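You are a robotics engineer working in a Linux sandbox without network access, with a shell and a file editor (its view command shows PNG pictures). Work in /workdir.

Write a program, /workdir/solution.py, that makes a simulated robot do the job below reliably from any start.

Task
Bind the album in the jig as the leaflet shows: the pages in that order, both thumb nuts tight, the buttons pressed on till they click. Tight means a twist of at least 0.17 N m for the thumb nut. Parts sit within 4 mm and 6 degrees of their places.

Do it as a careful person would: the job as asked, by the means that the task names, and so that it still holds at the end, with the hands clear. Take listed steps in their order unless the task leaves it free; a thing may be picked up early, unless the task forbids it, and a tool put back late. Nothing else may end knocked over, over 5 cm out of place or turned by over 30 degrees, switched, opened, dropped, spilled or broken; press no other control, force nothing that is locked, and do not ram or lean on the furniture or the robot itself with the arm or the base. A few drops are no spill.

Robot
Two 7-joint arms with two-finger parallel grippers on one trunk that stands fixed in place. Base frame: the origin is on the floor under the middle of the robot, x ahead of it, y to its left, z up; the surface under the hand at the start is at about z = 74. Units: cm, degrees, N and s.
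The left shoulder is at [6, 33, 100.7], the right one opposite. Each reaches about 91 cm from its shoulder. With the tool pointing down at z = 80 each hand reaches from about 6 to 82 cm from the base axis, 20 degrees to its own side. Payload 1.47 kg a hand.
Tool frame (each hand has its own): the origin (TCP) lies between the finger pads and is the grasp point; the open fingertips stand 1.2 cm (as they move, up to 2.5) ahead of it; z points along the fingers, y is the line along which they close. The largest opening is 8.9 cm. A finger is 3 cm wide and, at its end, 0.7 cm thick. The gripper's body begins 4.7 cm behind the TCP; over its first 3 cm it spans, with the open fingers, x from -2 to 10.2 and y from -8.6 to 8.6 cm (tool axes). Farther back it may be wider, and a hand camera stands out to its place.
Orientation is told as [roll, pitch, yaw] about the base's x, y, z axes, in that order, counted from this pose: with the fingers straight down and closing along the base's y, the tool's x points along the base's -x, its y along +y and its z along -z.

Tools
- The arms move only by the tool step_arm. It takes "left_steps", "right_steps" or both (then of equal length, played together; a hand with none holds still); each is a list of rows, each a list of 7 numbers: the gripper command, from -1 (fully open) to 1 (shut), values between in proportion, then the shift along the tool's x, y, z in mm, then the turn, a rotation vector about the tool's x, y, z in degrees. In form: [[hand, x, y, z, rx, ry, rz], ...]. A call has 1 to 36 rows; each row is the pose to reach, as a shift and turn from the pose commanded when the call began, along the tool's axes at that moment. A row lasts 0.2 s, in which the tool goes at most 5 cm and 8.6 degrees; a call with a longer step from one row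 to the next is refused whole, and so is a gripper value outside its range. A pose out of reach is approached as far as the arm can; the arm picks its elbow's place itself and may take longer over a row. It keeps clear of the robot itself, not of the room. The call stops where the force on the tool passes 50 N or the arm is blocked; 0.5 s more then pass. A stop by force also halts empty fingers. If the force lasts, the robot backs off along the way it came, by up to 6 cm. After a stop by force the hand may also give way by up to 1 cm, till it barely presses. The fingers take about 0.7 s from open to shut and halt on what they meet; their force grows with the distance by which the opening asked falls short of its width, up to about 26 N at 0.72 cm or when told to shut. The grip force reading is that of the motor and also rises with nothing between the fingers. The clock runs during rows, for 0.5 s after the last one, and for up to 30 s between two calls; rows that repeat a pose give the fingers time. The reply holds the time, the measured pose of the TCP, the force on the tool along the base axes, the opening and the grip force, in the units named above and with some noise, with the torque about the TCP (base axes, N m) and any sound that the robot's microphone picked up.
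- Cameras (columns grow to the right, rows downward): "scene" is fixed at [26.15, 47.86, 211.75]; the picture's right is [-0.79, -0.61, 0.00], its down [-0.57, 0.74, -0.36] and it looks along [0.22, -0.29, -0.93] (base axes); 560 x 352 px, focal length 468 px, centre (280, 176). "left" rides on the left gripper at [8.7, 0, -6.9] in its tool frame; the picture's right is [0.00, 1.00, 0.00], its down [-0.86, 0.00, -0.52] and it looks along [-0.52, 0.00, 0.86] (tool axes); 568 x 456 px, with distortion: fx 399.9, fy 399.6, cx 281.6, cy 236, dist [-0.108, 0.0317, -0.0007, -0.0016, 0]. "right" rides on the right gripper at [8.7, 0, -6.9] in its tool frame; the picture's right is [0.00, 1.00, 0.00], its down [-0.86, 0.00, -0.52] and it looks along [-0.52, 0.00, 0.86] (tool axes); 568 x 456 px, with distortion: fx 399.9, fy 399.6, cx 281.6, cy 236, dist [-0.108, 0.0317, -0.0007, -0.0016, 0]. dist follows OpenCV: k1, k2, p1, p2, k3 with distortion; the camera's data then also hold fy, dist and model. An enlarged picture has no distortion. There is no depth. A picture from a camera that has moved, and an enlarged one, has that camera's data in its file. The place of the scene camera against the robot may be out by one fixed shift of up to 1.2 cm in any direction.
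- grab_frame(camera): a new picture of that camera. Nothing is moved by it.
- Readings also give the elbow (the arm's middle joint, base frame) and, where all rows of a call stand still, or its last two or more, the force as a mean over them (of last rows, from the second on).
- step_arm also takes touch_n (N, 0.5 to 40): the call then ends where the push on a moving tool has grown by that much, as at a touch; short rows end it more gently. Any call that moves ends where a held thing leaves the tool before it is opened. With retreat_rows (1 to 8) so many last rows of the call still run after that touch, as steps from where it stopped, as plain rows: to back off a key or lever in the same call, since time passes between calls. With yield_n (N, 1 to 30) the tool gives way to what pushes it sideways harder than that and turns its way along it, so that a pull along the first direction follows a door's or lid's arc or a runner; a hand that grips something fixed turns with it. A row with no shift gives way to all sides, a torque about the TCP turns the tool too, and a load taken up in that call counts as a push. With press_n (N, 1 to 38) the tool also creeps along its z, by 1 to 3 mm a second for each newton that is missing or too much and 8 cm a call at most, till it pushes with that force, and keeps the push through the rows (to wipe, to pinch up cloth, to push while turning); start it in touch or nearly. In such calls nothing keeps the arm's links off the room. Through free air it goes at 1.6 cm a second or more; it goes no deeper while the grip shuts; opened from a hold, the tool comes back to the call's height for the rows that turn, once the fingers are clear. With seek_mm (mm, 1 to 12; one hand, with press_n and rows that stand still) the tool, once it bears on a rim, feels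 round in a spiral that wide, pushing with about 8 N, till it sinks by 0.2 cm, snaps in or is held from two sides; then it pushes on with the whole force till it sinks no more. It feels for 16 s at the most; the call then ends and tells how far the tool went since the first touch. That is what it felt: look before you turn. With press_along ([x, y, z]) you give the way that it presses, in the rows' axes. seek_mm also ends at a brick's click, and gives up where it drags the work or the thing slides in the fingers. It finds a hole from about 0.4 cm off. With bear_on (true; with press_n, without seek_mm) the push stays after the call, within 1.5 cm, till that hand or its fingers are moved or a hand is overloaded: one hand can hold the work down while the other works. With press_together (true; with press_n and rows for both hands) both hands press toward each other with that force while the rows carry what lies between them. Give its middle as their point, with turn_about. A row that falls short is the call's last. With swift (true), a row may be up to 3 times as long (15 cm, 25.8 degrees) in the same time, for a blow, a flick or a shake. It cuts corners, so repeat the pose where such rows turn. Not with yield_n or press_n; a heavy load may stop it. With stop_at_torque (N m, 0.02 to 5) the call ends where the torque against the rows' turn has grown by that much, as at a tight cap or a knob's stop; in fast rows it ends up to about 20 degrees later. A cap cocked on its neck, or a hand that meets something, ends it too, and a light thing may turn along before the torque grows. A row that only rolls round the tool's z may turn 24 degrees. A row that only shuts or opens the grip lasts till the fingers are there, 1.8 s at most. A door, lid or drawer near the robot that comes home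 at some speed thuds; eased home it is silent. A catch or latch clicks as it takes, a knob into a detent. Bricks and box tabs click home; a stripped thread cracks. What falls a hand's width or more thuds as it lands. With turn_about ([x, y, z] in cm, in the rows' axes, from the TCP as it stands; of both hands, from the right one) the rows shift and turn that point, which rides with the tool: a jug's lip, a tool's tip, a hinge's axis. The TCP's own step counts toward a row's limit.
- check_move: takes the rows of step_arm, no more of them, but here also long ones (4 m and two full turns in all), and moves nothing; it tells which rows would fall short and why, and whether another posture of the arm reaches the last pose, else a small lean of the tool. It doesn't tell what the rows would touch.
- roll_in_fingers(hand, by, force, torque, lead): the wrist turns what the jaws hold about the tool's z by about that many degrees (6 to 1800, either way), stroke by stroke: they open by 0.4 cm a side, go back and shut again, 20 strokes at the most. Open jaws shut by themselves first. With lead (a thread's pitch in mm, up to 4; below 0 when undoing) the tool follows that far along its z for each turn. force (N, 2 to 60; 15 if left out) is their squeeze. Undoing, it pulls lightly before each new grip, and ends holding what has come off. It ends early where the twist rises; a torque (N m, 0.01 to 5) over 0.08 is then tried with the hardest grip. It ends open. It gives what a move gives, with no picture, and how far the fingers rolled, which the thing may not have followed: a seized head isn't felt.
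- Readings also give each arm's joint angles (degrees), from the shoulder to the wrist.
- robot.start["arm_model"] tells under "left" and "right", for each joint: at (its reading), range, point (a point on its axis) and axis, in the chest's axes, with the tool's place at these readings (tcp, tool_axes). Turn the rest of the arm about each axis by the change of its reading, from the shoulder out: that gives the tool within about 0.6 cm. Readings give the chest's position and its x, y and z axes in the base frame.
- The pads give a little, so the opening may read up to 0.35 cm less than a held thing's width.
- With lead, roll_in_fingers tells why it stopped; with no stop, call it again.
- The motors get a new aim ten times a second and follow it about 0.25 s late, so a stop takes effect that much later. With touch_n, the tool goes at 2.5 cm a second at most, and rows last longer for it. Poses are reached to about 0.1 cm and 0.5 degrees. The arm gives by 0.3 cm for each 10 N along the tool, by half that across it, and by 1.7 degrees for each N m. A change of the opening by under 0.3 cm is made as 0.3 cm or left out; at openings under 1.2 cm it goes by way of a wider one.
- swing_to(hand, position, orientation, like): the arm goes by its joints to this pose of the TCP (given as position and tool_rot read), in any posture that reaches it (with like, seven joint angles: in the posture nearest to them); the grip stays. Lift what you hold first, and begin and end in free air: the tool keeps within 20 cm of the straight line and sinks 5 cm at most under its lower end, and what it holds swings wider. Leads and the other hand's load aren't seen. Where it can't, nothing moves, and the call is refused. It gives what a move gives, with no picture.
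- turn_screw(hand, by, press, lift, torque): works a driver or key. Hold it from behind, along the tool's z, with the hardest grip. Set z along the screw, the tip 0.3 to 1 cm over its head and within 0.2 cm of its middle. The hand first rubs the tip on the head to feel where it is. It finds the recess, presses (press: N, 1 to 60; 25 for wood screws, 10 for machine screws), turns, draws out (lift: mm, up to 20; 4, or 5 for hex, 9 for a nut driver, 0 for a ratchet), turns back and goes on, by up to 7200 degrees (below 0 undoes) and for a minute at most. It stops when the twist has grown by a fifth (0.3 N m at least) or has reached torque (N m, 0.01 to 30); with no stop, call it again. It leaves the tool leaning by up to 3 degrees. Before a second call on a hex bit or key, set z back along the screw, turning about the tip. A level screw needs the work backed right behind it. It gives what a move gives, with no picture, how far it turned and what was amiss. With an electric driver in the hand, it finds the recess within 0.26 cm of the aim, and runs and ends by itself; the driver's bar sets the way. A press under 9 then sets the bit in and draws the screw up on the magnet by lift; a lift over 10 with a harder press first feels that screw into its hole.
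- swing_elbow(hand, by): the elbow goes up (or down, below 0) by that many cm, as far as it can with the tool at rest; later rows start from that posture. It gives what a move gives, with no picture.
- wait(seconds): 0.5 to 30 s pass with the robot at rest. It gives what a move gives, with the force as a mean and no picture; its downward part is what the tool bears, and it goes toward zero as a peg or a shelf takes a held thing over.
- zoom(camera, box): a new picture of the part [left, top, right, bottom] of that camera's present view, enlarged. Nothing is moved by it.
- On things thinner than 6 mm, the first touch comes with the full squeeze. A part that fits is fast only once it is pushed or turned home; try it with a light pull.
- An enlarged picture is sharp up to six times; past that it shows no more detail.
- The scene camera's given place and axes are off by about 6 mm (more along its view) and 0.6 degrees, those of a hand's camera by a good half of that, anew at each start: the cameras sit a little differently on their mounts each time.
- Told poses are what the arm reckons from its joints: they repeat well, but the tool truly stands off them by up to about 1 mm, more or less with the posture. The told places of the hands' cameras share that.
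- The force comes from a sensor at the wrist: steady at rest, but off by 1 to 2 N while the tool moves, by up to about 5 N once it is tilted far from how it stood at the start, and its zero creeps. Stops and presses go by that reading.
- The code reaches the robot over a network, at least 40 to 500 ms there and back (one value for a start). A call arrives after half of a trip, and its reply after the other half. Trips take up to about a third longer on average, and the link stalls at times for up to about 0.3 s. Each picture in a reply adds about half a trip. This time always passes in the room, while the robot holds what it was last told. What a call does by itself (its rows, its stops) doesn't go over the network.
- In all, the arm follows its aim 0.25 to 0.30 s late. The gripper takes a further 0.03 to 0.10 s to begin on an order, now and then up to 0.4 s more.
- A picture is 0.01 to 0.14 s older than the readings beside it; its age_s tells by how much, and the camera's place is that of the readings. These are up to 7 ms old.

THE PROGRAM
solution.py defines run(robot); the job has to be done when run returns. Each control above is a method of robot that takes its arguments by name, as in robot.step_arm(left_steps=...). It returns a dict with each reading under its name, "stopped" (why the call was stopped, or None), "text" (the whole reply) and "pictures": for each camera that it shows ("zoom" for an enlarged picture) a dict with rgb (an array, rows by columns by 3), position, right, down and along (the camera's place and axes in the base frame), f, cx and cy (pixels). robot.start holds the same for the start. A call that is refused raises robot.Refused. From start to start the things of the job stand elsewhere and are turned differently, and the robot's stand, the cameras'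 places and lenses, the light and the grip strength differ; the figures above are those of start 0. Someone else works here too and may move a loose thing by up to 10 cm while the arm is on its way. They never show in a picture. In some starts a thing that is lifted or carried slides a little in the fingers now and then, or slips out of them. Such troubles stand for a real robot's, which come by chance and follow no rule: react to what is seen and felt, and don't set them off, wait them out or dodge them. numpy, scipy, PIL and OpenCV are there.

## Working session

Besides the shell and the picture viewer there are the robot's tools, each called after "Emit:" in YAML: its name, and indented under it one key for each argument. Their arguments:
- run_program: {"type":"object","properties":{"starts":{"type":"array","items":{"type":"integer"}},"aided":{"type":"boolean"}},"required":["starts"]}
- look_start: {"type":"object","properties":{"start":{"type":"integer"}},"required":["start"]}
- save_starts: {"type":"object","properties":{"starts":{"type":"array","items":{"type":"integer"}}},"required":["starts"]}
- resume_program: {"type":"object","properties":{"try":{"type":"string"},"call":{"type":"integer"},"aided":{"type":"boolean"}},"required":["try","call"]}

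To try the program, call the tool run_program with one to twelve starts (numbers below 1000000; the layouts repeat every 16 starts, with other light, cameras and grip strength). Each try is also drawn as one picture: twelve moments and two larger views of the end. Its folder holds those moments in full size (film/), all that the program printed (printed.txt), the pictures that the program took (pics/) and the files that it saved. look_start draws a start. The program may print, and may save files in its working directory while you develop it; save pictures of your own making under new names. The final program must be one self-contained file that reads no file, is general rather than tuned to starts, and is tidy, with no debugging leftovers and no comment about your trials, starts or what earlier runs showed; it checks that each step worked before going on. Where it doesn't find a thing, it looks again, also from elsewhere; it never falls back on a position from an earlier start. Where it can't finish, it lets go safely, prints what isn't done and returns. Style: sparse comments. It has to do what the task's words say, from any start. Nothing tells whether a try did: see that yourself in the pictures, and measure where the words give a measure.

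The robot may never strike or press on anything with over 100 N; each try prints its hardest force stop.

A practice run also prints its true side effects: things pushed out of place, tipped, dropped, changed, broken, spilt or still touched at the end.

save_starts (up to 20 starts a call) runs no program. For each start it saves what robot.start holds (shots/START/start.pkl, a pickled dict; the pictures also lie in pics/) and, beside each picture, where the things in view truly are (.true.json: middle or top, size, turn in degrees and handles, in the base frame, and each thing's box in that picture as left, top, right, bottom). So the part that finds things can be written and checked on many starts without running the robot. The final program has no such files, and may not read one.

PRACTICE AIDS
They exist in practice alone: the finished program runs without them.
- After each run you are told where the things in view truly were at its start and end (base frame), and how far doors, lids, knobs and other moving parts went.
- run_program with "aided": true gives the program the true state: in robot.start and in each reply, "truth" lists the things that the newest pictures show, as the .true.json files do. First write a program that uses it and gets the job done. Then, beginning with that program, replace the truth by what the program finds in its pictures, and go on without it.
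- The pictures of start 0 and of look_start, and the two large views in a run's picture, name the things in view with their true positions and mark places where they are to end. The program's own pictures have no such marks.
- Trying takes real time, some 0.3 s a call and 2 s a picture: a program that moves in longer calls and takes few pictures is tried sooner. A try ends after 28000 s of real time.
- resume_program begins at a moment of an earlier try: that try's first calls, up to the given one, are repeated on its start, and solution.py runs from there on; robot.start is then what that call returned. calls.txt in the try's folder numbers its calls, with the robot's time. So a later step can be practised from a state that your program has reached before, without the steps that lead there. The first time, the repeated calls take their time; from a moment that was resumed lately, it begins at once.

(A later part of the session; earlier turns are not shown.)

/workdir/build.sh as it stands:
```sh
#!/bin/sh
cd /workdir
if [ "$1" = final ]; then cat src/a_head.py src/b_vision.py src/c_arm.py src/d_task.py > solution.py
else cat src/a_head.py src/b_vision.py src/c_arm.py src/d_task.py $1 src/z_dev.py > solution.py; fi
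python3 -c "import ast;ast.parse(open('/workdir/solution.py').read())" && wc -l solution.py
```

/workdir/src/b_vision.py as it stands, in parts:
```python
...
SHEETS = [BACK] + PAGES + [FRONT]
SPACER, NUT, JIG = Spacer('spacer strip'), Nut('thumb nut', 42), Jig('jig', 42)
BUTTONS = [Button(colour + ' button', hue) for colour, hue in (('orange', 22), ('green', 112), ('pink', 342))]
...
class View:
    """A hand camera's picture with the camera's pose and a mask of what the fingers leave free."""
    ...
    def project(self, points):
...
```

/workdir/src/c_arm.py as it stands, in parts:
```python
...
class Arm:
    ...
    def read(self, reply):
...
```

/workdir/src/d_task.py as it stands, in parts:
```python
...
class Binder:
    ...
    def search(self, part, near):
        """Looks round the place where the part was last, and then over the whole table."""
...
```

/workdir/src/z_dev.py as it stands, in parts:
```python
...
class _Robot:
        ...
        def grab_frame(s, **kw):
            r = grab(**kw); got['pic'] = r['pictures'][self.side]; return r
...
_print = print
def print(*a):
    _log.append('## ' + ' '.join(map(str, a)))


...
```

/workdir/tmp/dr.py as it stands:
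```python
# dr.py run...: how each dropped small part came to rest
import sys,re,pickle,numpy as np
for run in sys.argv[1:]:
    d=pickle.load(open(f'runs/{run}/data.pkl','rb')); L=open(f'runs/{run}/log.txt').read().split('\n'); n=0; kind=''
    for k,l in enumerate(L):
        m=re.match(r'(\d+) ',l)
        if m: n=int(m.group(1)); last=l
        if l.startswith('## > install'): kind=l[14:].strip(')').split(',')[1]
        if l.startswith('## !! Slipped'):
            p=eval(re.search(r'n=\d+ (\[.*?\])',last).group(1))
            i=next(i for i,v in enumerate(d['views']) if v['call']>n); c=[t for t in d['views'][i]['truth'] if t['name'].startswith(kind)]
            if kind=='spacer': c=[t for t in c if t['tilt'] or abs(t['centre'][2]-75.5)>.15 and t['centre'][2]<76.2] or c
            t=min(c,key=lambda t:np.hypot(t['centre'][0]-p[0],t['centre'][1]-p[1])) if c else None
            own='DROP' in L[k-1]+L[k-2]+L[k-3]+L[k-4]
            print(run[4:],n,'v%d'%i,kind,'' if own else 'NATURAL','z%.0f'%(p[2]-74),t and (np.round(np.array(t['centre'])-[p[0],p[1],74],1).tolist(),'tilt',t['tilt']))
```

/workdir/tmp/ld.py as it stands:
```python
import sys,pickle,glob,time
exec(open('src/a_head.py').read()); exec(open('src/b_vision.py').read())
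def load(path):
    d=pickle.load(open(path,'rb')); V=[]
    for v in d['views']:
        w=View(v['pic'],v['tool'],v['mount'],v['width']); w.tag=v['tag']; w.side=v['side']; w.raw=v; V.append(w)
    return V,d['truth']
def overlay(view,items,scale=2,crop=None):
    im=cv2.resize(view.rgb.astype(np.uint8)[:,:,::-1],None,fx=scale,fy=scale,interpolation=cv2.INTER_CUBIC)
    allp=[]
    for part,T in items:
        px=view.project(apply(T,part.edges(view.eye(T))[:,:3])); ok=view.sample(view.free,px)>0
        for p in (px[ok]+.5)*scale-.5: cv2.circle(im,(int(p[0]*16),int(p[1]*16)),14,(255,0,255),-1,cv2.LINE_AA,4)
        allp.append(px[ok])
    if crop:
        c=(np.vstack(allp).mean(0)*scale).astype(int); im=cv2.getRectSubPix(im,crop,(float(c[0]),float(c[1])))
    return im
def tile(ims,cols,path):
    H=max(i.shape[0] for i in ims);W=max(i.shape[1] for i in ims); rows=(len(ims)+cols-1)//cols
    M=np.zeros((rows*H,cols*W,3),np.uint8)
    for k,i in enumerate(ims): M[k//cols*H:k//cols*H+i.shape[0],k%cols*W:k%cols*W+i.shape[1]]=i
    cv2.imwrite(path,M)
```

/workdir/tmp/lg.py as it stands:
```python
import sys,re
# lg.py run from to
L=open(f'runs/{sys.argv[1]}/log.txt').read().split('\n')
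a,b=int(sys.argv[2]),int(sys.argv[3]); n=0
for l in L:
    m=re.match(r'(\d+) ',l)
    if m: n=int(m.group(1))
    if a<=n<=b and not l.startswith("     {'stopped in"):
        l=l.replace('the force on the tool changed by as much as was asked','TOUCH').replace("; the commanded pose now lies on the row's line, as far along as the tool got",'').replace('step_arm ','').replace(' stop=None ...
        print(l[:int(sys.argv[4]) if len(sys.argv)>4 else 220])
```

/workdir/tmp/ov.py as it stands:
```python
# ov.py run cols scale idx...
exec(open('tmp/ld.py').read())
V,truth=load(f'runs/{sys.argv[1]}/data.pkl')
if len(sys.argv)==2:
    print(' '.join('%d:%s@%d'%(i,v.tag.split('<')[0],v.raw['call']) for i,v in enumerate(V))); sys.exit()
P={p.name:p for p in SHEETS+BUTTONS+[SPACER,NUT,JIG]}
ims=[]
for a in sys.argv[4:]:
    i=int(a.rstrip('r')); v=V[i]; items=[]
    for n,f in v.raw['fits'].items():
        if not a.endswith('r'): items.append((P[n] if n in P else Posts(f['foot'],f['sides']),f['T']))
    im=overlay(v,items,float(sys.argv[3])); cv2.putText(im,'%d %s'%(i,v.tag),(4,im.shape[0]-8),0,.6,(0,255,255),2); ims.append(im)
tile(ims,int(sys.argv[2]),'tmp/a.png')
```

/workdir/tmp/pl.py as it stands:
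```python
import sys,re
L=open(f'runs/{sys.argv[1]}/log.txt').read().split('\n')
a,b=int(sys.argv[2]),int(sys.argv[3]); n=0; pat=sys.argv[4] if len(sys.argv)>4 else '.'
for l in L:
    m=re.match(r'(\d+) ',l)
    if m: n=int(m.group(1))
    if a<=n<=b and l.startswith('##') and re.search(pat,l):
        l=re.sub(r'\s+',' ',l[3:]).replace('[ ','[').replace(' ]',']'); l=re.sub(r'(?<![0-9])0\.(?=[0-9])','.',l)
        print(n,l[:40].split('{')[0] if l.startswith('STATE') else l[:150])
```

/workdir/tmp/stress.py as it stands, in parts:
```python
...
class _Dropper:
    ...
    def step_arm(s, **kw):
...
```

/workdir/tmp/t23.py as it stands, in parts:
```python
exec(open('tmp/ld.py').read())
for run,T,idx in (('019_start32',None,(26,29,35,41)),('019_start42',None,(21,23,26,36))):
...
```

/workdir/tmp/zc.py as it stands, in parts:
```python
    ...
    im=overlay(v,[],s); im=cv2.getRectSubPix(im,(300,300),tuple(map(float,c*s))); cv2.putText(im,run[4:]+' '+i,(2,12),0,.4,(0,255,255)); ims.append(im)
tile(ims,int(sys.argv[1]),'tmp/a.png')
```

```bash
cd /workdir && python3 tmp/dr.py $(cd runs; ls -d 022*) | sort -k4,4 | sed 's/, /,/g; s/start//' | grep -v -E 'brown|yellow|teal|red|blue|purple'; python3 tmp/dr.py $(cd runs; ls -d 022*) | grep -E 'brown|yellow|teal|red|blue|purple' | sed "s/.*'tilt', //" | tr -d ')' | sort -n | tr '\n' ' '; python3 - <<'E'
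import pickle,re
for r in ('022_start53','022_start54','022_start60','018_start22','018_start20'):
    d=pickle.load(open(f'/workdir/runs/{r}/data.pkl','rb')); out=[]
    for v in d['views']:
        s=[(t['centre'][0],t['centre'][1],t['centre'][2],t['yaw']) for t in v['truth'] or [] if t['name']=='thumb nut' and t['centre'][2]>80 and t['centre'][2]<81]
        if s and (not out or s!=out[-1][1]): out.append((v['call'],s))
    print('\n',r,str(out).replace(' ',''))
    print([ (l.split()[0],re.search(r'M=\[.*?\]',l).group(0)[2:].split()[-1]) for l in open(f'/workdir/runs/{r}/log.txt') if 'roll_in' in l], re.findall(r'TEXT.*rolled: (\S+)',open(f'/workdir/runs/{r}/log.txt').read()))
E
```

```text
60 499 v110 green  z11 ([0.5,0.2,6.5],'tilt',0)
60 453 v101 orange NATURAL z6 None
54 451 v92 pink  z5 ([5.6,-4.2,0.4],'tilt',0)
50 354 v82 spacer  z11 ([-0.1,1.8,0.3],'tilt',0)
53 141 v32 spacer  z11 ([2.8,2.3,1.3],'tilt',15)
56 105 v21 spacer NATURAL z11 ([-1.8,0.9,0.3],'tilt',0)
57 191 v44 spacer  z11 ([-2.1,9.0,1.2],'tilt',11)
57 209 v49 spacer NATURAL z10 ([-0.0,0.0,1.5],'tilt',0)
57 256 v60 spacer  z11 ([0.0,-0.7,1.1],'tilt',0)
57 76 v17 spacer NATURAL z6 ([0.0,-0.2,1.5],'tilt',0)
60 74 v16 spacer  z11 ([3.2,4.5,1.7],'tilt',4)
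48 334 v77 thumb  z11 ([-7.1,0.4,0.6],'tilt',180)
49 278 v63 thumb  z11 ([5.9,-8.5,1.2],'tilt',180)
51 340 v79 thumb  z11 ([1.2,-5.9,0.9],'tilt',35)
51 392 v88 thumb  z12 ([-4.0,-1.1,0.6],'tilt',180)
52 297 v69 thumb  z11 ([-0.1,-0.1,7.3],'tilt',0)
52 347 v80 thumb  z11 ([-6.0,-0.1,6.7],'tilt',0)
53 452 v103 thumb  z7 ([3.4,-4.6,0.6],'tilt',0)
58 288 v66 thumb  z12 ([-3.5,-4.1,0.9],'tilt',26)
58 324 v73 thumb  z7 ([8.1,-5.1,0.6],'tilt',180)
61 324 v79 thumb  z7 ([10.5,-1.3,1.2],'tilt',90)
0 0 0 0 0 0 0 0 0 0 1 2 2 3 4 4 5 5 5 6 7 10 10 10 13 14 14 14 17 23 24 25 25 
 022_start53 [(439,[(56.1,9.4,80.7,-123.0)]),(475,[(56.0,9.5,80.7,-122.0),(62.0,9.4,80.7,128.0)]),(491,[(56.1,9.5,80.7,-123.0),(62.1,9.4,80.7,126.0)]),(509,[(55.9,9.3,80.7,-106.0),(61.9,9.3,80.7,127.0)]),(526,[(56.1,9.5,80.7,-98.0),(62.1,9.5,80.7,127.0)]),(543,[(55.9,9.5,80.7,-92.0),(61.9,9.5,80.7,127.0)]),(561,[(55.9,9.3,80.7,-76.0),(61.9,9.3,80.7,127.0)]),(579,[(55.9,9.5,80.7,-66.0),(61.9,9.5,80.7,127.0)]),(597,[(55.9,9.5,80.7,-59.0),(61.9,9.5,80.7,127.0)]),(614,[(56.0,9.4,80.7,-48.0),(62.0,9.4,80.7,129.0)])]
[('434', '0.04]'), ('435', '0.04]'), ('436', '0.04]'), ('470', '0.02]'), ('471', '0.02]'), ('472', '0.02]'), ('478', '0.02]'), ('483', '0.01]')] ['1060.0', '900.0', '457.0', '1070.0', '900.0', '258.0', '17.0', '1.0']

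 022_start54 [(329,[(58.2,7.4,80.7,141.0)]),(373,[(58.2,7.5,80.7,141.0),(59.5,13.3,80.7,-151.0)]),(389,[(58.2,7.4,80.7,135.0),(59.5,13.2,80.7,-152.0)]),(443,[(58.3,7.5,80.7,134.0),(59.6,13.3,80.7,-153.0)])]
[('324', '0.0]'), ('325', '0.01]'), ('326', '0.0]'), ('368', '0.0]'), ('369', '0.0]'), ('370', '0.0]'), ('376', '0.0]'), ('381', '0.0]')] ['1100.0', '900.0', '206.0', '1090.0', '900.0', '206.0', '10.0', '1.0']

 022_start60 [(403,[(60.0,6.7,80.7,-6.0)]),(432,[(60.0,6.6,80.7,-7.0),(60.1,12.6,80.7,-163.0)]),(448,[(60.0,6.7,80.7,-13.0),(60.1,12.7,80.7,-164.0)]),(475,[(60.0,6.7,80.7,-13.0)]),(482,[(60.0,6.7,80.7,-13.0),(60.1,12.7,80.7,-164.0)]),(492,[(60.2,6.5,80.7,-12.0)]),(501,[(60.2,6.5,80.7,-12.0),(60.2,12.5,80.7,-163.0)])]
[('398', '0.0]'), ('399', '0.01]'), ('400', '-0.01]'), ('427', '0.0]'), ('428', '-0.01]'), ('429', '-0.01]'), ('435', '-0.02]'), ('440', '-0.02]')] ['1080.0', '900.0', '232.0', '1080.0', '900.0', '258.0', '53.0', '28.0']

 018_start22 [(297,[(58.1,7.5,80.7,142.0)]),(332,[(58.3,7.4,80.7,141.0),(59.6,13.3,80.7,-137.0)]),(363,[(58.3,7.4,80.7,141.0),(59.6,13.2,80.7,-137.0)]),(380,[(58.3,7.5,80.7,141.0),(59.6,13.3,80.7,-137.0)])]
[('292', '-0.01]'), ('293', '-0.02]'), ('294', '-0.02]'), ('327', '0.01]'), ('328', '0.01]'), ('329', '0.01]')] ['1100.0', '900.0', '205.0', '1070.0', '900.0', '257.0']

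 018_start20 [(290,[(56.0,14.4,80.7,95.0)]),(336,[(56.0,14.3,80.7,95.0),(62.0,14.4,80.7,-160.0)]),(354,[(56.1,14.5,80.7,94.0),(62.1,14.5,80.7,-160.0)])]
[('285', '0.01]'), ('286', '0.0]'), ('287', '0.01]'), ('331', '0.0]'), ('332', '0.0]'), ('333', '0.0]')] ['1080.0', '900.0', '206.0', '1070.0', '900.0', '231.0']
```

```bash
cd /workdir && for a in "022_start50 355 363" "022_start56 106 117" "022_start57 257 265"; do set -- $a; python3 tmp/pl.py $1 $2 $3 'recog|sink|take' | cut -c1-120; python3 tmp/lg.py $1 $(($3-4)) $(($3-1)) 210| grep -E 'touch|TEXT|leant'; done; cat > tmp/mo.py <<'E'
# mo.py cols scale run:idx ... raw views with their fits
exec(open('tmp/ld.py').read())
P={p.name:p for p in SHEETS+BUTTONS+[SPACER,NUT,JIG]}; ims=[]; C={}
for a in sys.argv[3:]:
    run,i=a.split(':'); raw=i.endswith('r'); i=int(i.rstrip('r'))
    if run not in C: C={run:pickle.load(open(f'runs/{run}/data.pkl','rb'))['views']}
    d=C[run][i]; v=View(d['pic'],d['tool'],d['mount'],d['width'])
    im=overlay(v,[] if raw else [(P[n],f['T']) for n,f in d['fits'].items() if n in P],float(sys.argv[2])); cv2.putText(im,a[4:]+' '+d['tag'].split('<')[0],(4,im.shape[0]-8),0,.5,(0,255,255),1); ims.append(im)
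tile(ims,int(sys.argv[1]),'tmp/a.png')
E
python3 tmp/mo.py 3 0.8 022_start50:82r 022_start56:21r 022_start57:60r 022_start50:84 022_start56:24 022_start57:62
```

```text
358 < recognise (v83,spacer,<53.42 9.55 74.03 y1.8 t.0>,.98)
360 < recognise (v84,spacer,<53.35 9.56 74.03 y1.8 t.0>,.98)
361 < sink (1.29,to,.00,[.01, -.06, -.3, -.11, -.13],[-.9, .6, .7])
362 !! Amiss in take:990 (take) hold=<.05 .00 2.70 y-.2 t.4>
361 t=745 l {'touch_n': 3.0} n=13 [53.36,9.5,77.97] [0.3,0.1,-178.3] w=2.75 F=[-0.9,0.6,0.7] M=[-0.04,-0.08,0.0] J=[37,27,-11,115,8,39,22] stop=row 9 (left hand): TOUCH
112 < recognise (v22,spacer,<40.95 9.63 73.98 y59.4 t.0>,.98)
114 < recognise (v23,spacer,<40.96 9.58 73.98 y59.4 t.0>,.98)
115 < sink (1.04,to,.00,[-.06, -.03, -.05, -.09, -.07],[-.4, .9, .2])
116 !! Amiss in take:990 (take) hold=<.27 .02 2.58 y-.1 t.5>
115 t=250 r {'touch_n': 3.0} n=12 [40.9,9.55,77.67] [0.1,0.0,-120.7] w=2.75 F=[-0.4,0.9,0.2] M=[-0.13,-0.07,0.01] J=[49,30,2,109,-2,40,-8] stop=row 10 (right hand): TOUCH
260 < recognise (v61,spacer,<53.76 8.27 74.55 y95.8 t.0>,.99)
262 < recognise (v62,spacer,<53.77 8.29 74.55 y95.8 t.0>,.98)
263 < sink (4.20,to,.00,[.02, .01, .01, -.1, -.09],[-.4, .2, .5])
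264 !! Amiss in take:990 (take) hold=<.01 .00 2.67 y.3 t.2>
263 t=538 l {'touch_n': 3.0} n=12 [53.79,8.3,81.4] [-0.1,0.0,95.7] w=2.76 F=[-0.4,0.2,0.5] M=[-0.04,-0.03,-0.01] J=[14,25,15,112,-9,44,-51] stop=row 3 (left hand): TOUCH
```

View /workdir/tmp/a.png

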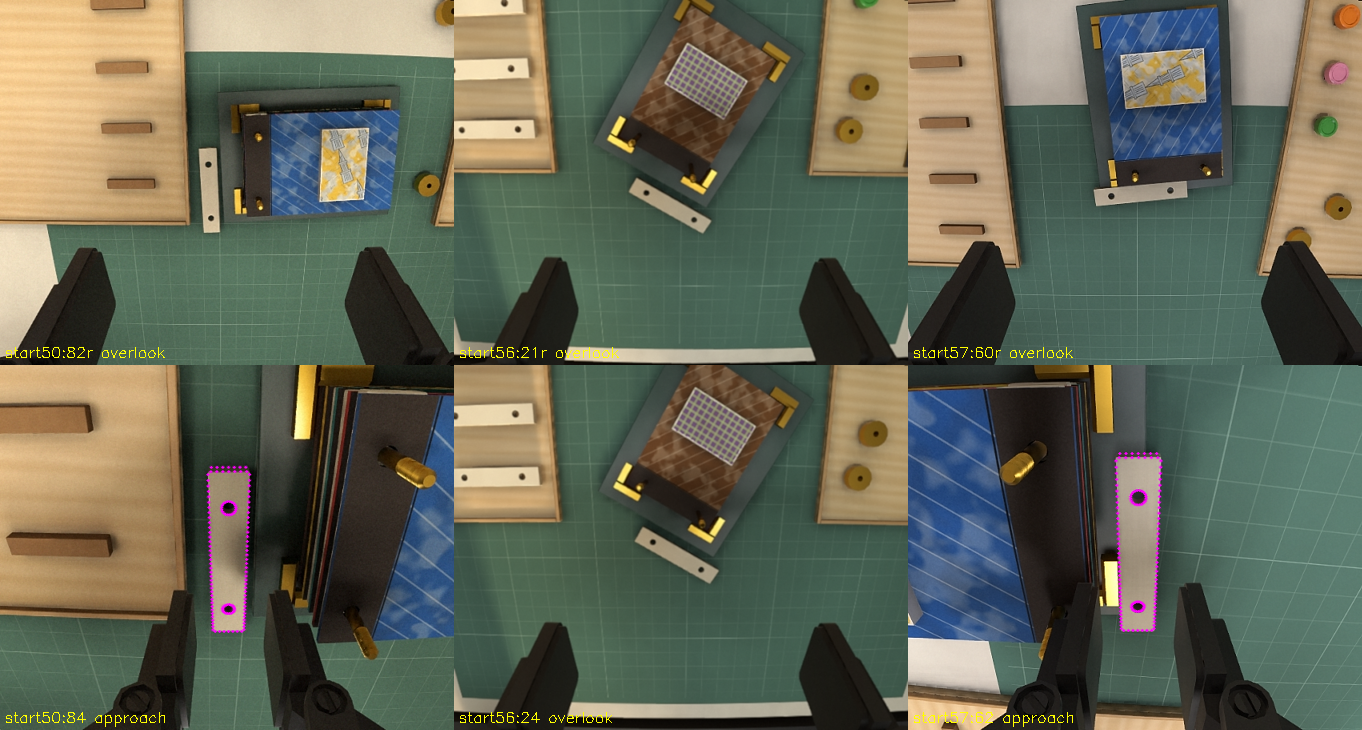

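```bash
cd /workdir && cat > tmp/zt.py <<'E'
# zt.py cols size run:idx:kind ... raw crop round the true place of the nearest such part
exec(open('tmp/ld.py').read())
ims=[]; C={}; W=int(sys.argv[2])
for a in sys.argv[3:]:
    run,i,kind=a.split(':')
    if run not in C: C={run:pickle.load(open(f'runs/{run}/data.pkl','rb'))['views']}
    d=C[run][int(i)]; v=View(d['pic'],d['tool'],d['mount'],d['width'])
    c=[t for t in d['truth'] if t['name'].startswith(kind)]; c=[t for t in c if t['tilt']] or c
    if not c: print(a,'none'); continue
    t=min(c,key=lambda t:np.hypot(*(np.array(t['centre'][:2])-v.tool[:2,3])))
    print(a[9:],d['tag'][:4],t['centre'],t['tilt'],t['size'],end='; ')
    c=v.project(np.array(t['centre'],float)); s=260/W
    im=overlay(v,[],s); im=cv2.getRectSubPix(im,(260,260),tuple(map(float,c*s))); cv2.putText(im,a[9:],(2,12),0,.45,(0,255,255)); ims.append(im)
tile(ims,int(sys.argv[1]),'tmp/a.png')
E
python3 tmp/zt.py 6 120 022_start48:{77,78,79}:thumb 022_start49:{63,64,66}:thumb 022_start58:{73,74,75}:thumb 022_start61:{79,80,81}:thumb 022_start53:{113,114,118}:orange 022_start60:{110,111}:green 022_start52:82:thumb; python3 tmp/pl.py 022_start52 347 380 'recog|sink|take|search' | cut -c1-110;  python3 tmp/pl.py 022_start60 499 510 'recog|sink|take|search' | cut -c1-110
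```

```text
48:77:thumb over [49.2, 10.2, 74.6] 180 [2.5, 2.5, 1.3]; 48:78:thumb appr [49.2, 10.2, 74.6] 180 [2.5, 2.5, 1.3]; 48:79:thumb appr [49.2, 10.2, 74.6] 180 [2.5, 2.5, 1.3]; 49:63:thumb over [56.2, -14.7, 75.2] 180 [2.5, 2.5, 1.3]; 49:64:thumb appr [56.2, -14.7, 75.2] 180 [2.5, 2.5, 1.3]; 49:66:thumb over [56.2, -14.7, 75.2] 180 [2.5, 2.5, 1.3]; 58:73:thumb over [42.8, -3.9, 74.6] 180 [2.5, 2.5, 1.3]; 58:74:thumb appr [42.8, -3.9, 74.6] 180 [2.5, 2.5, 1.3]; 58:75:thumb appr [42.8, -3.9, 74.6] 180 [2.5, 2.5, 1.3]; 61:79:thumb over [52.1, 10.7, 75.2] 90 [2.5, 2.5, 1.3]; 61:80:thumb over [52.1, 10.7, 75.2] 90 [2.5, 2.5, 1.3]; 61:81:thumb over [52.1, 10.7, 75.2] 90 [2.5, 2.5, 1.3]; 022_start53:113:orange none
022_start53:114:orange none
022_start53:118:orange none
60:110:green over [71.0, 13.7, 80.5] 0 [2.0, 1.9, 0.9]; 60:111:green appr [71.0, 13.7, 80.5] 0 [2.0, 1.9, 0.9]; 52:82:thumb appr [57.1, 18.9, 75.0] 159 [2.5, 2.5, 1.3]; 349 < search (thumb,<61.96 14.48 82.01 y149.8 t.4>,<56.56 19.28 74.40 y-2.6 t24.7>)
352 < recognise (v81,thumb,<57.01 19.02 74.02 y-2.6 t.0>,.92)
354 < recognise (v82,thumb,<57.15 18.58 74.62 y-.1 t25.4>,.76)
356 < sink (-.03,to,.00,[-.02, .04, .1, -.03, -.02],[.0, -.3, -.1])
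359 !! Amiss in take:990 (take) hold=<.06 .01 2.99 y.4 t.1>
361 < search (thumb,<57.15 18.58 74.62 y-.1 t25.4>,<57.34 19.06 74.02 y.0 t.0>)
363 < recognise (v84,thumb,<57.26 19.00 74.02 y.0 t.0>,.91)
365 < recognise (v85,thumb,<56.88 19.16 74.52 y1.0 t29.2>,.75)
366 < sink (1.46,to,.00,[-.02, .01, -.32, -.02, -.01],[.1, .6, .0])
367 !! Amiss in take:990 (take) hold=<.06 .01 2.99 y.4 t.1>
369 < search (thumb,<56.88 19.16 74.52 y1.0 t29.2>,<57.26 19.06 74.02 y.0 t.0>)
371 < recognise (v87,thumb,<57.26 19.00 74.02 y.0 t.0>,.95)
373 < recognise (v88,thumb,<57.07 19.69 74.21 y1.3 t30.1>,.69)
375 < sink (-.02,to,.00,[-.05, -.03, -.15, .16, .04],[.2, -.2, -.3])
378 !! Amiss in take:990 (take) hold=<.06 .01 2.99 y.4 t.1>
380 < search (thumb,<57.07 19.69 74.21 y1.3 t30.1>,<57.30 19.07 74.02 y.0 t.0>)
501 < search (green,<70.57 13.51 82.49 y88.3 t.5>,<68.71 13.73 74.00 y.0 t.0>)
505 < recognise (v111,green,None,(.03,<68.86 13.27 75.20 y.0 t.0>))
505 !! Amiss in approach:950 (take) hold=<-.02 .00 2.74 y-.1 t.2>
507 < search (green,<68.71 13.73 74.00 y.0 t.0>,<69.15 13.65 74.00 y.0 t.0>)
509 < recognise (v113,green,None,(.43,<69.61 13.94 74.00 y.0 t.0>))
509 !! Amiss in approach:950 (take) hold=<-.02 .00 2.74 y-.1 t.2>
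```

View /workdir/tmp/a.png

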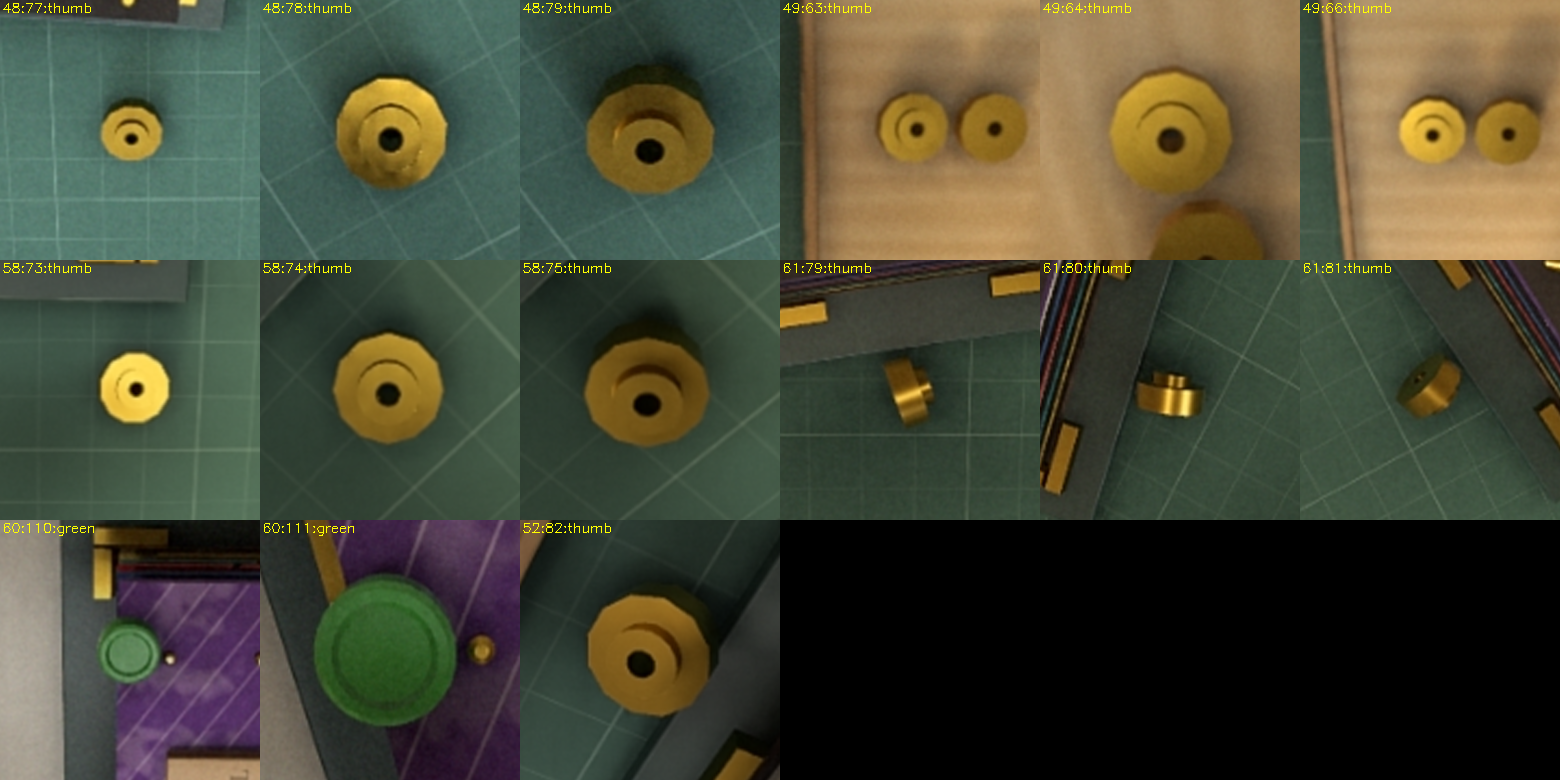

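```bash
cd /workdir && python3 tmp/pl.py 022_start53 487 504 | cut -c1-130; python3 tmp/lg.py 022_start53 499 503 250 | grep -v '^##'; python3 tmp/ov.py 022_start53 | tr ' ' '\n' | awk -F@ '$2>487 && $2<522' | tr '\n' ' '; python3 - <<'E'
import pickle
d=pickle.load(open('/workdir/runs/022_start53/data.pkl','rb'))
for v in d['views']:
    if 470<v['call']<530: print(v['call'],[(t['name'][:6],t['centre'],t['yaw'],t['tilt']) for t in v['truth'] if t['name'][:4] in('oran','purp')])
E
```

```text
491 < recognise (v108,orange,<70.61 -15.05 75.19 y-.0 t.0>,.90)
494 < recognise (v109,orange,<70.50 -15.12 75.19 y-.0 t.0>,.89)
495 < sink (-.05,to,.00,[-.02, -.02, -.14, -.24, -.0],[.3, .7, .1])
496 < take (r,True,1.91,[.01, .0, .01, -.2, -.2, .0])
499  fit v110 orange q=.79 d=[.09, .01, -.04, .0, .0, .0]
499 < look_at_load [.1, .01, -.03, -.2, -.2, .0]
499  fit v110 purple q=.93 d=[-.01, .03, .22, -.23, -.54, -.18]
499 < find_album [.01, -.04, .22, -.54, .23, -.18]
501 < sink (.01,to,-.20,[.05, .04, .25, .17, .1],[.5, 1.0, .1])
503 !! Amiss in press_on:1122 (fit_part) hold=<-.10 .01 2.81 y-.0 t.3>
503 > put_down orange
499 grab_frame {'camera': 'right'} view=110
500 t=1372 r {} n=7 [56.12,-0.84,84.13] [0.6,-0.2,179.8] w=1.91 F=[0.5,0.8,-0.6] M=[-0.08,0.04,0.04] J=[32,32,1,94,-1,54,34]
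501 t=1374 r {'touch_n': 3.0} n=8 [56.14,-0.84,83.18] [0.5,-0.2,179.8] w=1.91 F=[0.5,1.0,0.1] M=[-0.1,0.01,0.04] J=[32,33,1,95,-1,53,34] stop=row 8 (right hand): TOUCH
502 t=1377 r {'press_n': 20} n=10 [56.5,-0.73,82.58] [0.2,0.6,179.8] w=1.87 F=[-3.3,-3.2,20.1] M=[0.01,0.08,0.09] J=[32,33,1,95,-1,51,34]
     TEXT time_s: 1376.8
503 t=1394 r {'press_n': 30,'seek_mm': 4} n=10 [56.0,-1.16,82.64] [0.1,0.5,175.7] w=1.87 F=[-0.4,3.5,7.4] M=[0.08,-0.01,0.02] J=[32,32,0,97,-1,51,37]
     {'the right tool went since the first touch': [-0.47,-0.43,0.05]}
     TEXT time_s: 1393.7 | the right tool went since the first touch: [-0.47,-0.43,0.05]
108:approach@491 109:approach@494 110:look_at_load@499 111:approach@509 112:approach@511 113:look_at_load@516 475 [('purple', [59.0, 3.5, 80.2], -90.0, 0)]
491 [('purple', [59.1, 3.5, 80.2], -91.0, 0)]
494 [('purple', [59.1, 3.5, 80.2], -91.0, 0)]
499 [('purple', [59.1, 3.5, 80.2], -91.0, 0)]
509 [('purple', [59.0, 3.4, 80.2], -90.0, 0)]
511 [('purple', [59.0, 3.4, 80.2], -90.0, 0)]
516 [('purple', [59.0, 3.4, 80.2], -90.0, 0)]
526 [('purple', [59.2, 3.6, 80.2], -90.0, 0)]
528 [('purple', [59.2, 3.6, 80.2], -90.0, 0)]
```

```bash
cd /workdir && python3 tmp/mo.py 3 1.0 022_start53:110r 022_start53:110 022_start53:113r 022_start53:109r 022_start53:111r 022_start53:112r; python3 tmp/pl.py 022_start53 504 626 'sink|find_album|look_at' | cut -c1-100 | head -24; python3 tmp/pl.py 022_start53 380 440 'sink|find_album|roll|check|!!' | cut -c1-100
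```

```text
505 < sink (-.10,to,-.60,[.04, -.04, .1, -.5, .3],[.2, .6, -.1])
512 < sink (.03,to,.00,[-.0, -.05, .07, .07, .1],[.4, .8, -.1])
516 < look_at_load [.03, .03, -.06, .1, .0, -.1]
516 < find_album [.01, -.13, .22, -.46, .1, .53]
518 < sink (.09,to,-.20,[-.05, -.0, .16, -.2, .1],[.7, .6, .1])
522 < sink (-.12,to,-.60,[.07, -.08, -.0, -.4, -.3],[.3, .4, -.2])
529 < sink (-.01,to,.00,[.07, -.09, .14, .14, -.3],[.4, .4, -.4])
533 < look_at_load [.14, .04, -.04, .0, .1, .1]
533 < find_album [.16, .05, .22, -.56, .09, .51]
535 < sink (.07,to,-.20,[.06, -.01, -.04, -.19, .21],[.6, .7, .4])
539 < sink (-.09,to,-.60,[.02, -.04, .3, -.0, -.1],[.2, .8, .0])
546 < sink (.01,to,.00,[-.02, .03, -.07, .07, -.0],[.2, .7, -.3])
550 < look_at_load [.06, .02, -.03, .0, .1, .0]
550 < find_album [-.06, -.01, .18, -.42, .2, .47]
552 < sink (.10,to,-.20,[.02, -.02, .12, -.1, -.04],[.1, .9, .1])
557 < sink (-.11,to,-.60,[-.03, -.04, .1, -.0, .0],[.1, .5, -.5])
564 < sink (.01,to,.00,[-.0, -.03, .0, -.14, .2],[.5, .6, -.7])
568 < look_at_load [.11, .02, -.04, -.1, -.1, -.2]
568 < find_album [-.05, -.13, .25, -.34, .22, .2]
570 < sink (.02,to,-.20,[.05, .0, -.26, .18, -.27],[.9, .8, .1])
575 < sink (-.13,to,-.60,[.0, -.03, -.1, -.1, .2],[.5, .5, -.3])
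582 < sink (-.02,to,.00,[.0, .03, -.14, .14, -.2],[.7, .5, -.5])
586 < look_at_load [.08, .03, -.0, .0, .2, .2]
586 < find_album [-.07, .06, .24, -.5, .17, .13]
380 !! Amiss in take:990 (take) hold=<-.75 .00 2.62 y.3 t.5>
387 < sink (.71,to,.00,[.01, .03, .14, .04, -.0],[-.1, .1, .9])
388 !! Amiss in take:990 (take) hold=<-.75 .00 2.62 y.3 t.5>
396 < sink (.11,to,.00,[.02, .04, .04, -.14, -.0],[.1, .4, .5])
400 < find_album [-.03, -.09, .01, -.0, -.0, -.0]
402 < sink (1.61,to,.20,[.06, -.0, .09, .05, -.08],[.3, .3, .4])
405 < find_album [.03, -.11, .01, .0, -.0, .0]
407 < sink (1.56,to,.20,[.02, -.01, .09, .05, -.08],[.2, .5, .3])
410 < find_album [-.05, -.13, .01, .0, -.0, .0]
412 < sink (1.51,to,.20,[.04, .04, .14, -.04, -.08],[.0, -.2, .4])
413 !! Amiss in pass_tips:1082 (fit_part) hold=<-.13 .01 3.32 y-.1 t.1>
415 < sink (.35,to,-.60,[.05, .02, -.1, -.1, .4],[.3, .5, -.2])
422 < sink (-.02,to,.00,[-.02, .0, .07, .07, -.2],[.1, .0, -.2])
426 < find_album [-.04, -.08, .01, .0, -.0, .0]
428 < sink (1.17,to,.20,[-.0, .02, -.02, .45, .12],[-.1, -.2, -.1])
431 < find_album [-.01, -.12, .01, .0, -.0, .0]
433 < sink (.77,to,.20,[-.0, -.03, -.12, -.19, .12],[.2, .7, .2])
434 < roll (None,<56.14 9.37 83.14 y49.4 t.6>)
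435 < roll (None,<56.10 9.38 82.82 y49.0 t.6>)
436 < roll (the twist at the wrist rose to the torque asked for,<56.06 9.49 82.79 y-51.7 t.5>)
439 < check [.16, .14, .14, -.0, -.0, -.0]
```

View /workdir/tmp/a.png

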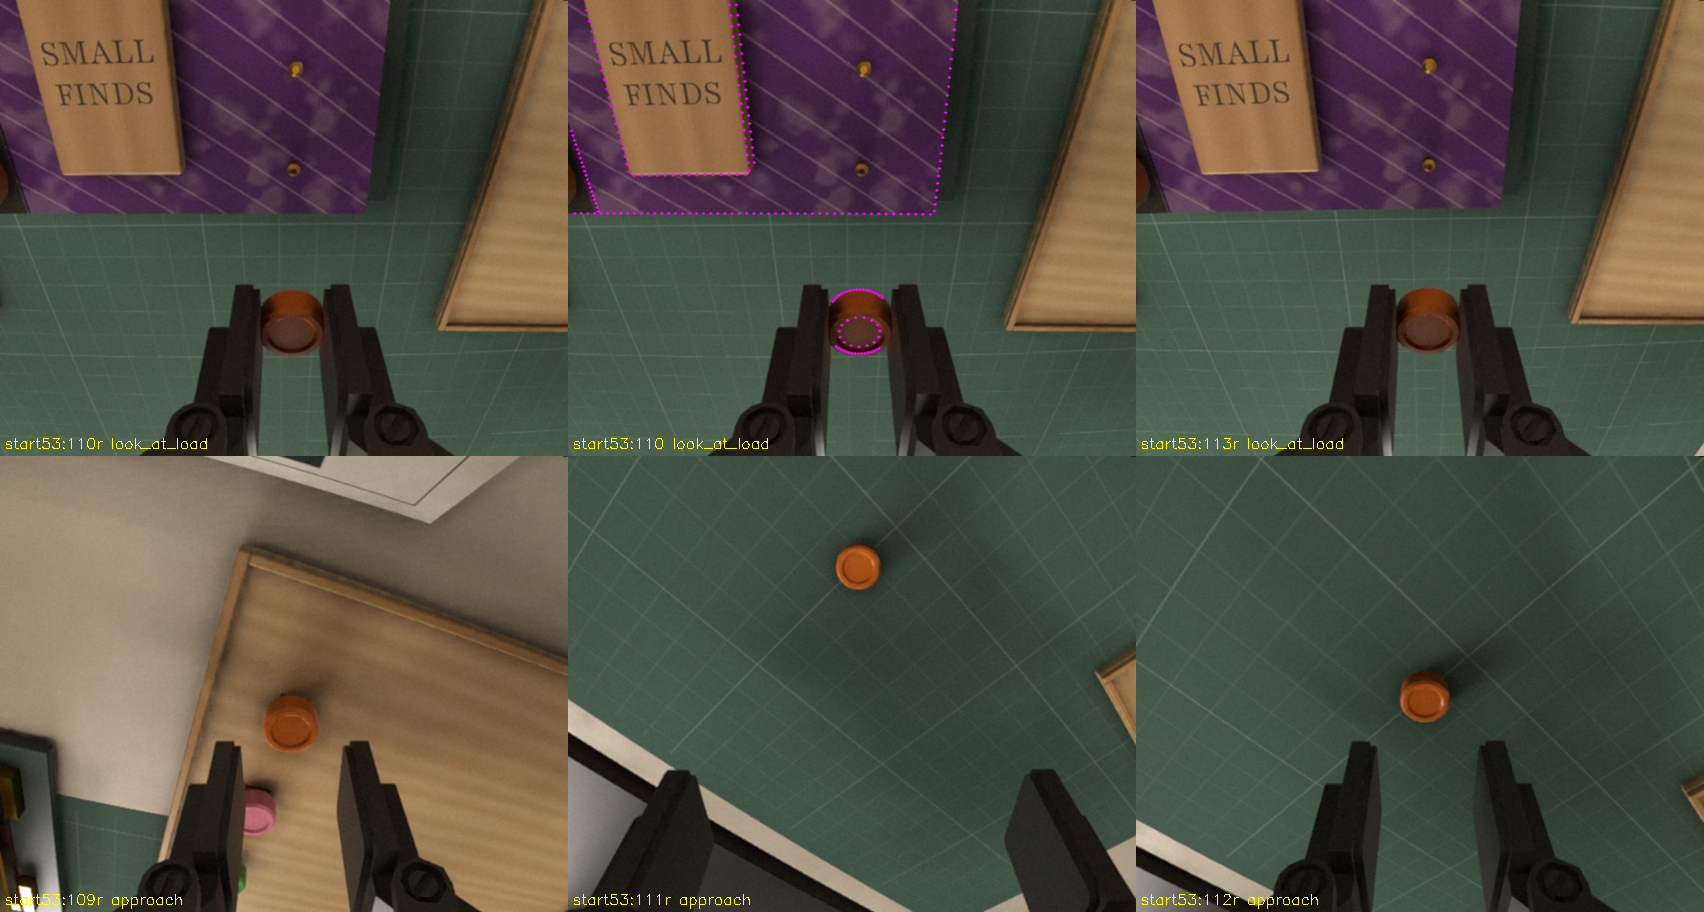

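```bash
cd /workdir && cat > tmp/t24.py <<'E'


def run(robot):
    def show(tag, r):
        _print(tag, r['right_position'], r['right_tool_rot'], r['right_width'], r['right_ft_force'], r['right_torque'], r.get('heard'), r['stopped'])
    g = 1 - 2 * 1.05 / 8.88
    show('start', dict(robot.start, stopped=None))
    for f in (8, 14, 20, 25, 30, 36):
        r = robot.step_arm(right_steps=[[g, 0, 0, 0, 0, 0, 0]] * 10, press_n=f, bear_on=True); show(f, r)
        if f in (20, 30):
            p = robot.grab_frame(camera='right')
            cv2.imwrite('p%d.png' % f, np.array(p['pictures']['right']['rgb'], np.uint8)[:, :, ::-1])
            _print([(t['name'][:6], t['centre'], t['tilt']) for t in p['truth'] if t['name'][:4] in ('purp', 'brow', 'thum', 'oran', 'blue')])
        if r.get('heard'): break
E
./build.sh tmp/t24.py; grep -c . runs/022_start53/calls.txt; sed -n 499,503p runs/022_start53/calls.txt | cut -c1-150; grep -n "DROP" runs/022_start53/log.txt | wc -l
```

```text
1328 solution.py
633
499 1367.4 s grab_frame
500 1371.5 s step_arm
501 1374.0 s step_arm
502 1376.8 s step_arm
503 1393.7 s step_arm
7
```

Emit:
resume_program:
  try: "022_start53"
  call: 501
  aided: true

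```text
start 53: the program ran to its end; ended at 1391 s after 8 calls; force stops 0; side effects: album front is still touched; album button orange is still touched; picture: runs/023_start53/film.png
truly, at the start (base frame, cm): binding jig middle [59.0, 3.5, 74.7], turned -90.0 degrees; brown back cover middle [61.0, 37.2, 77.8], turned -90.0 degrees; spacer strip middle [49.4, 22.8, 75.5], turned 0.0 degrees; yellow album page middle [48.2, -28.1, 75.1], turned -93.0 degrees; spacer strip middle [55.2, 22.8, 75.5], turned 0.0 degrees; teal album page middle [50.4, 37.2, 75.1], turned -90.0 degrees; spacer strip middle [61.0, 22.8, 75.5], turned 0.0 degrees; red album page middle [71.6, 37.2, 75.1], turned -90.0 degrees; spacer strip middle [66.8, 22.8, 75.5], turned 0.0 degrees; blue album page middle [69.4, -29.3, 75.1], turned -93.0 degrees; spacer strip middle [72.6, 22.8, 75.5], turned 0.0 degrees; purple front cover middle [58.8, -28.7, 75.1], turned -93.0 degrees; thumb nut middle [65.1, -10.4, 74.9], turned 148.0 degrees; thumb nut middle [55.9, -9.8, 74.9], turned -81.0 degrees; pink snap button middle [65.6, -14.8, 75.6], turned 87.0 degrees; green snap button middle [60.6, -14.5, 75.6], turned 87.0 degrees
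truly, at the end (base frame, cm): binding jig middle [59.0, 3.5, 74.7], turned -90.0 degrees; brown back cover middle [59.1, 3.6, 78.0], turned -90.0 degrees; spacer strip middle [59.2, 9.5, 79.2], turned -91.0 degrees; yellow album page middle [59.1, 3.6, 76.3], turned -90.0 degrees; spacer strip middle [59.1, 9.5, 78.3], turned 90.0 degrees; teal album page middle [59.0, 3.6, 77.2], turned -90.0 degrees; spacer strip middle [59.1, 9.4, 77.4], turned 90.0 degrees; red album page middle [59.1, 3.6, 78.1], turned -90.0 degrees; spacer strip middle [59.1, 9.5, 76.5], turned 90.0 degrees; blue album page middle [59.1, 3.5, 79.0], turned -90.0 degrees; spacer strip middle [59.1, 9.5, 75.5], turned 90.0 degrees; purple front cover middle [59.1, 3.5, 80.0], turned -90.0 degrees; thumb nut middle [56.1, 9.5, 80.6], turned -122.0 degrees; thumb nut middle [62.1, 9.5, 80.7], turned 127.0 degrees; pink snap button middle [65.6, -14.8, 75.6], turned 87.0 degrees; green snap button middle [60.6, -14.6, 75.6], turned 86.0 degrees
start [56.12, -0.86, 83.16] [0.5, -0.2, 179.8] 1.91 [0.5, 1.0, 0.1] [-0.1, 0.01, 0.04] None None
8 [56.27, -0.8, 83.13] [0.3, 0.2, 179.8] 1.91 [0.3, 0.8, 7.7] [-0.11, 0.01, 0.04] None None
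14 [56.55, -0.68, 82.86] [0.1, 0.7, 179.7] 1.87 [2.3, 0.8, 13.1] [-0.11, 0.02, 0.04] None None
20 [56.6, -0.66, 82.56] [-0.1, 0.8, 179.7] 1.87 [0.2, -0.5, 19.6] [0.0, 0.07, 0.05] None None
[('brown ', [59.0, 3.6, 78.0], 0), ('blue a', [59.0, 3.5, 79.0], 1), ('purple', [59.1, 3.5, 80.0], 1), ('thumb ', [56.1, 9.5, 80.6], 0), ('thumb ', [62.1, 9.4, 80.7], 0)]
25 [56.63, -0.65, 82.51] [-0.2, 0.8, 179.8] 1.87 [-2.0, -2.2, 24.7] [0.03, 0.15, 0.13] None None
30 [56.67, -0.66, 82.45] [-0.3, 0.8, -180.0] 1.87 [-4.8, -4.3, 30.0] [0.06, 0.21, 0.25] None None
[('brown ', [59.0, 3.6, 78.0], 0), ('blue a', [59.1, 3.5, 79.0], 2), ('purple', [59.1, 3.5, 80.0], 2), ('thumb ', [56.1, 9.5, 80.6], 0), ('thumb ', [62.1, 9.5, 80.7], 0)]
36 [56.72, -0.64, 82.41] [-0.3, 0.9, -179.9] 1.87 [-6.1, -5.4, 35.5] [0.1, 0.31, 0.37] None None
calls 8 real 147 s | sim 1391.1
```

```bash
cd /workdir && cat > tmp/t24.py <<'E'


def run(robot):
    def P(r): return np.array(r['right_position'])
    def show(tag, r):
        _print(tag, r['right_position'], r['right_tool_rot'], r['right_width'], r['right_ft_force'], r['right_torque'], r.get('heard'), r['stopped'])
    g = 1 - 2 * 1.05 / 8.88
    r = dict(robot.start, stopped=None); show('start', r); goal = P(r)[:2]
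    for k in range(16):
        e = goal - P(r)[:2]
        r = robot.step_arm(right_steps=[[g, 10 * e[0], -10 * e[1], 1.0, 0, 0, 0]] * 2); show(k, r)
        if r.get('heard') or r['right_ft_force'][2] > 28: break
E
./build.sh tmp/t24.py
```

```text
1326 solution.py
```

Emit:
resume_program:
  try: "022_start53"
  call: 501
  aided: true

```text
start 53: the program ran to its end; ended at 1392 s after 16 calls; force stops 0; side effects: album front is still touched; album button orange is still touched; picture: runs/024_start53/film.png
truly, at the start (base frame, cm): binding jig middle [59.0, 3.5, 74.7], turned -90.0 degrees; brown back cover middle [61.0, 37.2, 77.8], turned -90.0 degrees; spacer strip middle [49.4, 22.8, 75.5], turned 0.0 degrees; yellow album page middle [48.2, -28.1, 75.1], turned -93.0 degrees; spacer strip middle [55.2, 22.8, 75.5], turned 0.0 degrees; teal album page middle [50.4, 37.2, 75.1], turned -90.0 degrees; spacer strip middle [61.0, 22.8, 75.5], turned 0.0 degrees; red album page middle [71.6, 37.2, 75.1], turned -90.0 degrees; spacer strip middle [66.8, 22.8, 75.5], turned 0.0 degrees; blue album page middle [69.4, -29.3, 75.1], turned -93.0 degrees; spacer strip middle [72.6, 22.8, 75.5], turned 0.0 degrees; purple front cover middle [58.8, -28.7, 75.1], turned -93.0 degrees; thumb nut middle [65.1, -10.4, 74.9], turned 148.0 degrees; thumb nut middle [55.9, -9.8, 74.9], turned -81.0 degrees; pink snap button middle [65.6, -14.8, 75.6], turned 87.0 degrees; green snap button middle [60.6, -14.5, 75.6], turned 87.0 degrees
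truly, at the end (base frame, cm): binding jig middle [59.0, 3.5, 74.7], turned -90.0 degrees; brown back cover middle [59.1, 3.6, 78.0], turned -90.0 degrees; yellow album page middle [59.1, 3.6, 76.3], turned -90.0 degrees; teal album page middle [59.0, 3.6, 77.3], turned -90.0 degrees; red album page middle [59.1, 3.6, 78.2], turned -90.0 degrees; blue album page middle [59.1, 3.5, 79.1], turned -91.0 degrees; spacer strip middle [59.1, 9.5, 75.5], turned 90.0 degrees; purple front cover middle [59.1, 3.5, 80.1], turned -90.0 degrees; thumb nut middle [56.1, 9.5, 80.6], turned -122.0 degrees; thumb nut middle [62.1, 9.5, 80.7], turned 127.0 degrees; orange snap button middle [56.1, -1.0, 80.5], turned 72.0 degrees; album tray middle [59.1, -23.9, 74.6], turned -93.0 degrees; spacer tray middle [61.0, 31.0, 74.6], turned -90.0 degrees; album leaflet middle [88.0, 3.5, 87.3], turned -90.0 degrees; orange napkin middle [59.4, 60.0, 76.6], its own corners [[57.0, 66.9, 75.8], [44.6, 55.6, 74.0], [69.3, 55.0, 79.3], [68.2, 62.8, 74.0]], 29% lying open
start [56.12, -0.86, 83.16] [0.5, -0.2, 179.8] 1.91 [0.5, 1.0, 0.1] [-0.1, 0.01, 0.04] None None
0 [56.13, -0.85, 83.15] [0.5, -0.2, 179.8] 1.91 [0.3, 0.7, 1.9] [-0.07, 0.01, 0.04] None None
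1 [56.11, -0.87, 83.14] [0.5, -0.1, 179.8] 1.91 [1.0, 1.4, 3.4] [-0.09, -0.02, 0.04] None None
2 [56.14, -0.86, 83.13] [0.5, -0.1, 179.8] 1.91 [-0.4, 0.2, 5.2] [-0.1, 0.04, 0.04] None None
3 [56.16, -0.85, 83.11] [0.4, 0.0, 179.8] 1.91 [0.5, 0.9, 6.0] [-0.09, 0.02, 0.04] None None
4 [56.2, -0.84, 83.13] [0.4, 0.0, 179.8] 1.91 [0.1, 0.4, 7.6] [-0.09, 0.05, 0.04] None None
5 [56.16, -0.84, 83.13] [0.3, 0.3, 179.8] 1.91 [1.8, 0.6, 8.1] [-0.08, 0.0, 0.04] None None
6 [56.15, -0.82, 83.13] [0.4, 0.2, 179.8] 1.91 [1.3, 0.3, 8.3] [-0.07, 0.01, 0.04] None None
7 [56.14, -0.84, 83.13] [0.3, 0.3, 179.8] 1.91 [0.9, 0.8, 9.6] [-0.06, 0.0, 0.04] None None
8 [56.15, -0.84, 83.12] [0.2, 0.3, 179.8] 1.91 [0.7, 0.6, 10.9] [-0.06, 0.04, 0.04] None None
9 [56.17, -0.85, 83.05] [0.1, 0.5, 179.8] 1.87 [1.5, 1.1, 11.6] [-0.03, 0.02, 0.04] None None
10 [56.18, -0.83, 83.01] [0.2, 0.5, 179.7] 1.87 [1.9, 0.4, 12.5] [-0.08, 0.03, 0.04] None None
11 [56.16, -0.84, 83.0] [0.1, 0.6, 179.8] 1.87 [2.8, 0.9, 12.5] [-0.07, -0.01, 0.04] None None
12 [56.17, -0.85, 82.99] [0.1, 0.7, 179.7] 1.87 [2.6, 0.7, 13.7] [-0.06, -0.01, 0.04] None None
13 [56.15, -0.86, 82.95] [0.2, 0.8, 179.7] 1.87 [3.5, 1.3, 14.2] [-0.05, -0.04, 0.04] None None
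14 [56.06, -0.88, 82.9] [0.2, 0.8, 179.7] 1.87 [2.4, 0.8, 15.9] [-0.09, 0.03, 0.04] None None
15 [55.89, -0.95, 82.61] [0.2, 0.5, 179.7] 1.87 [-0.8, -1.5, 13.9] [0.05, -0.06, 0.05] None None
calls 16 real 67 s | sim 1392.1
```

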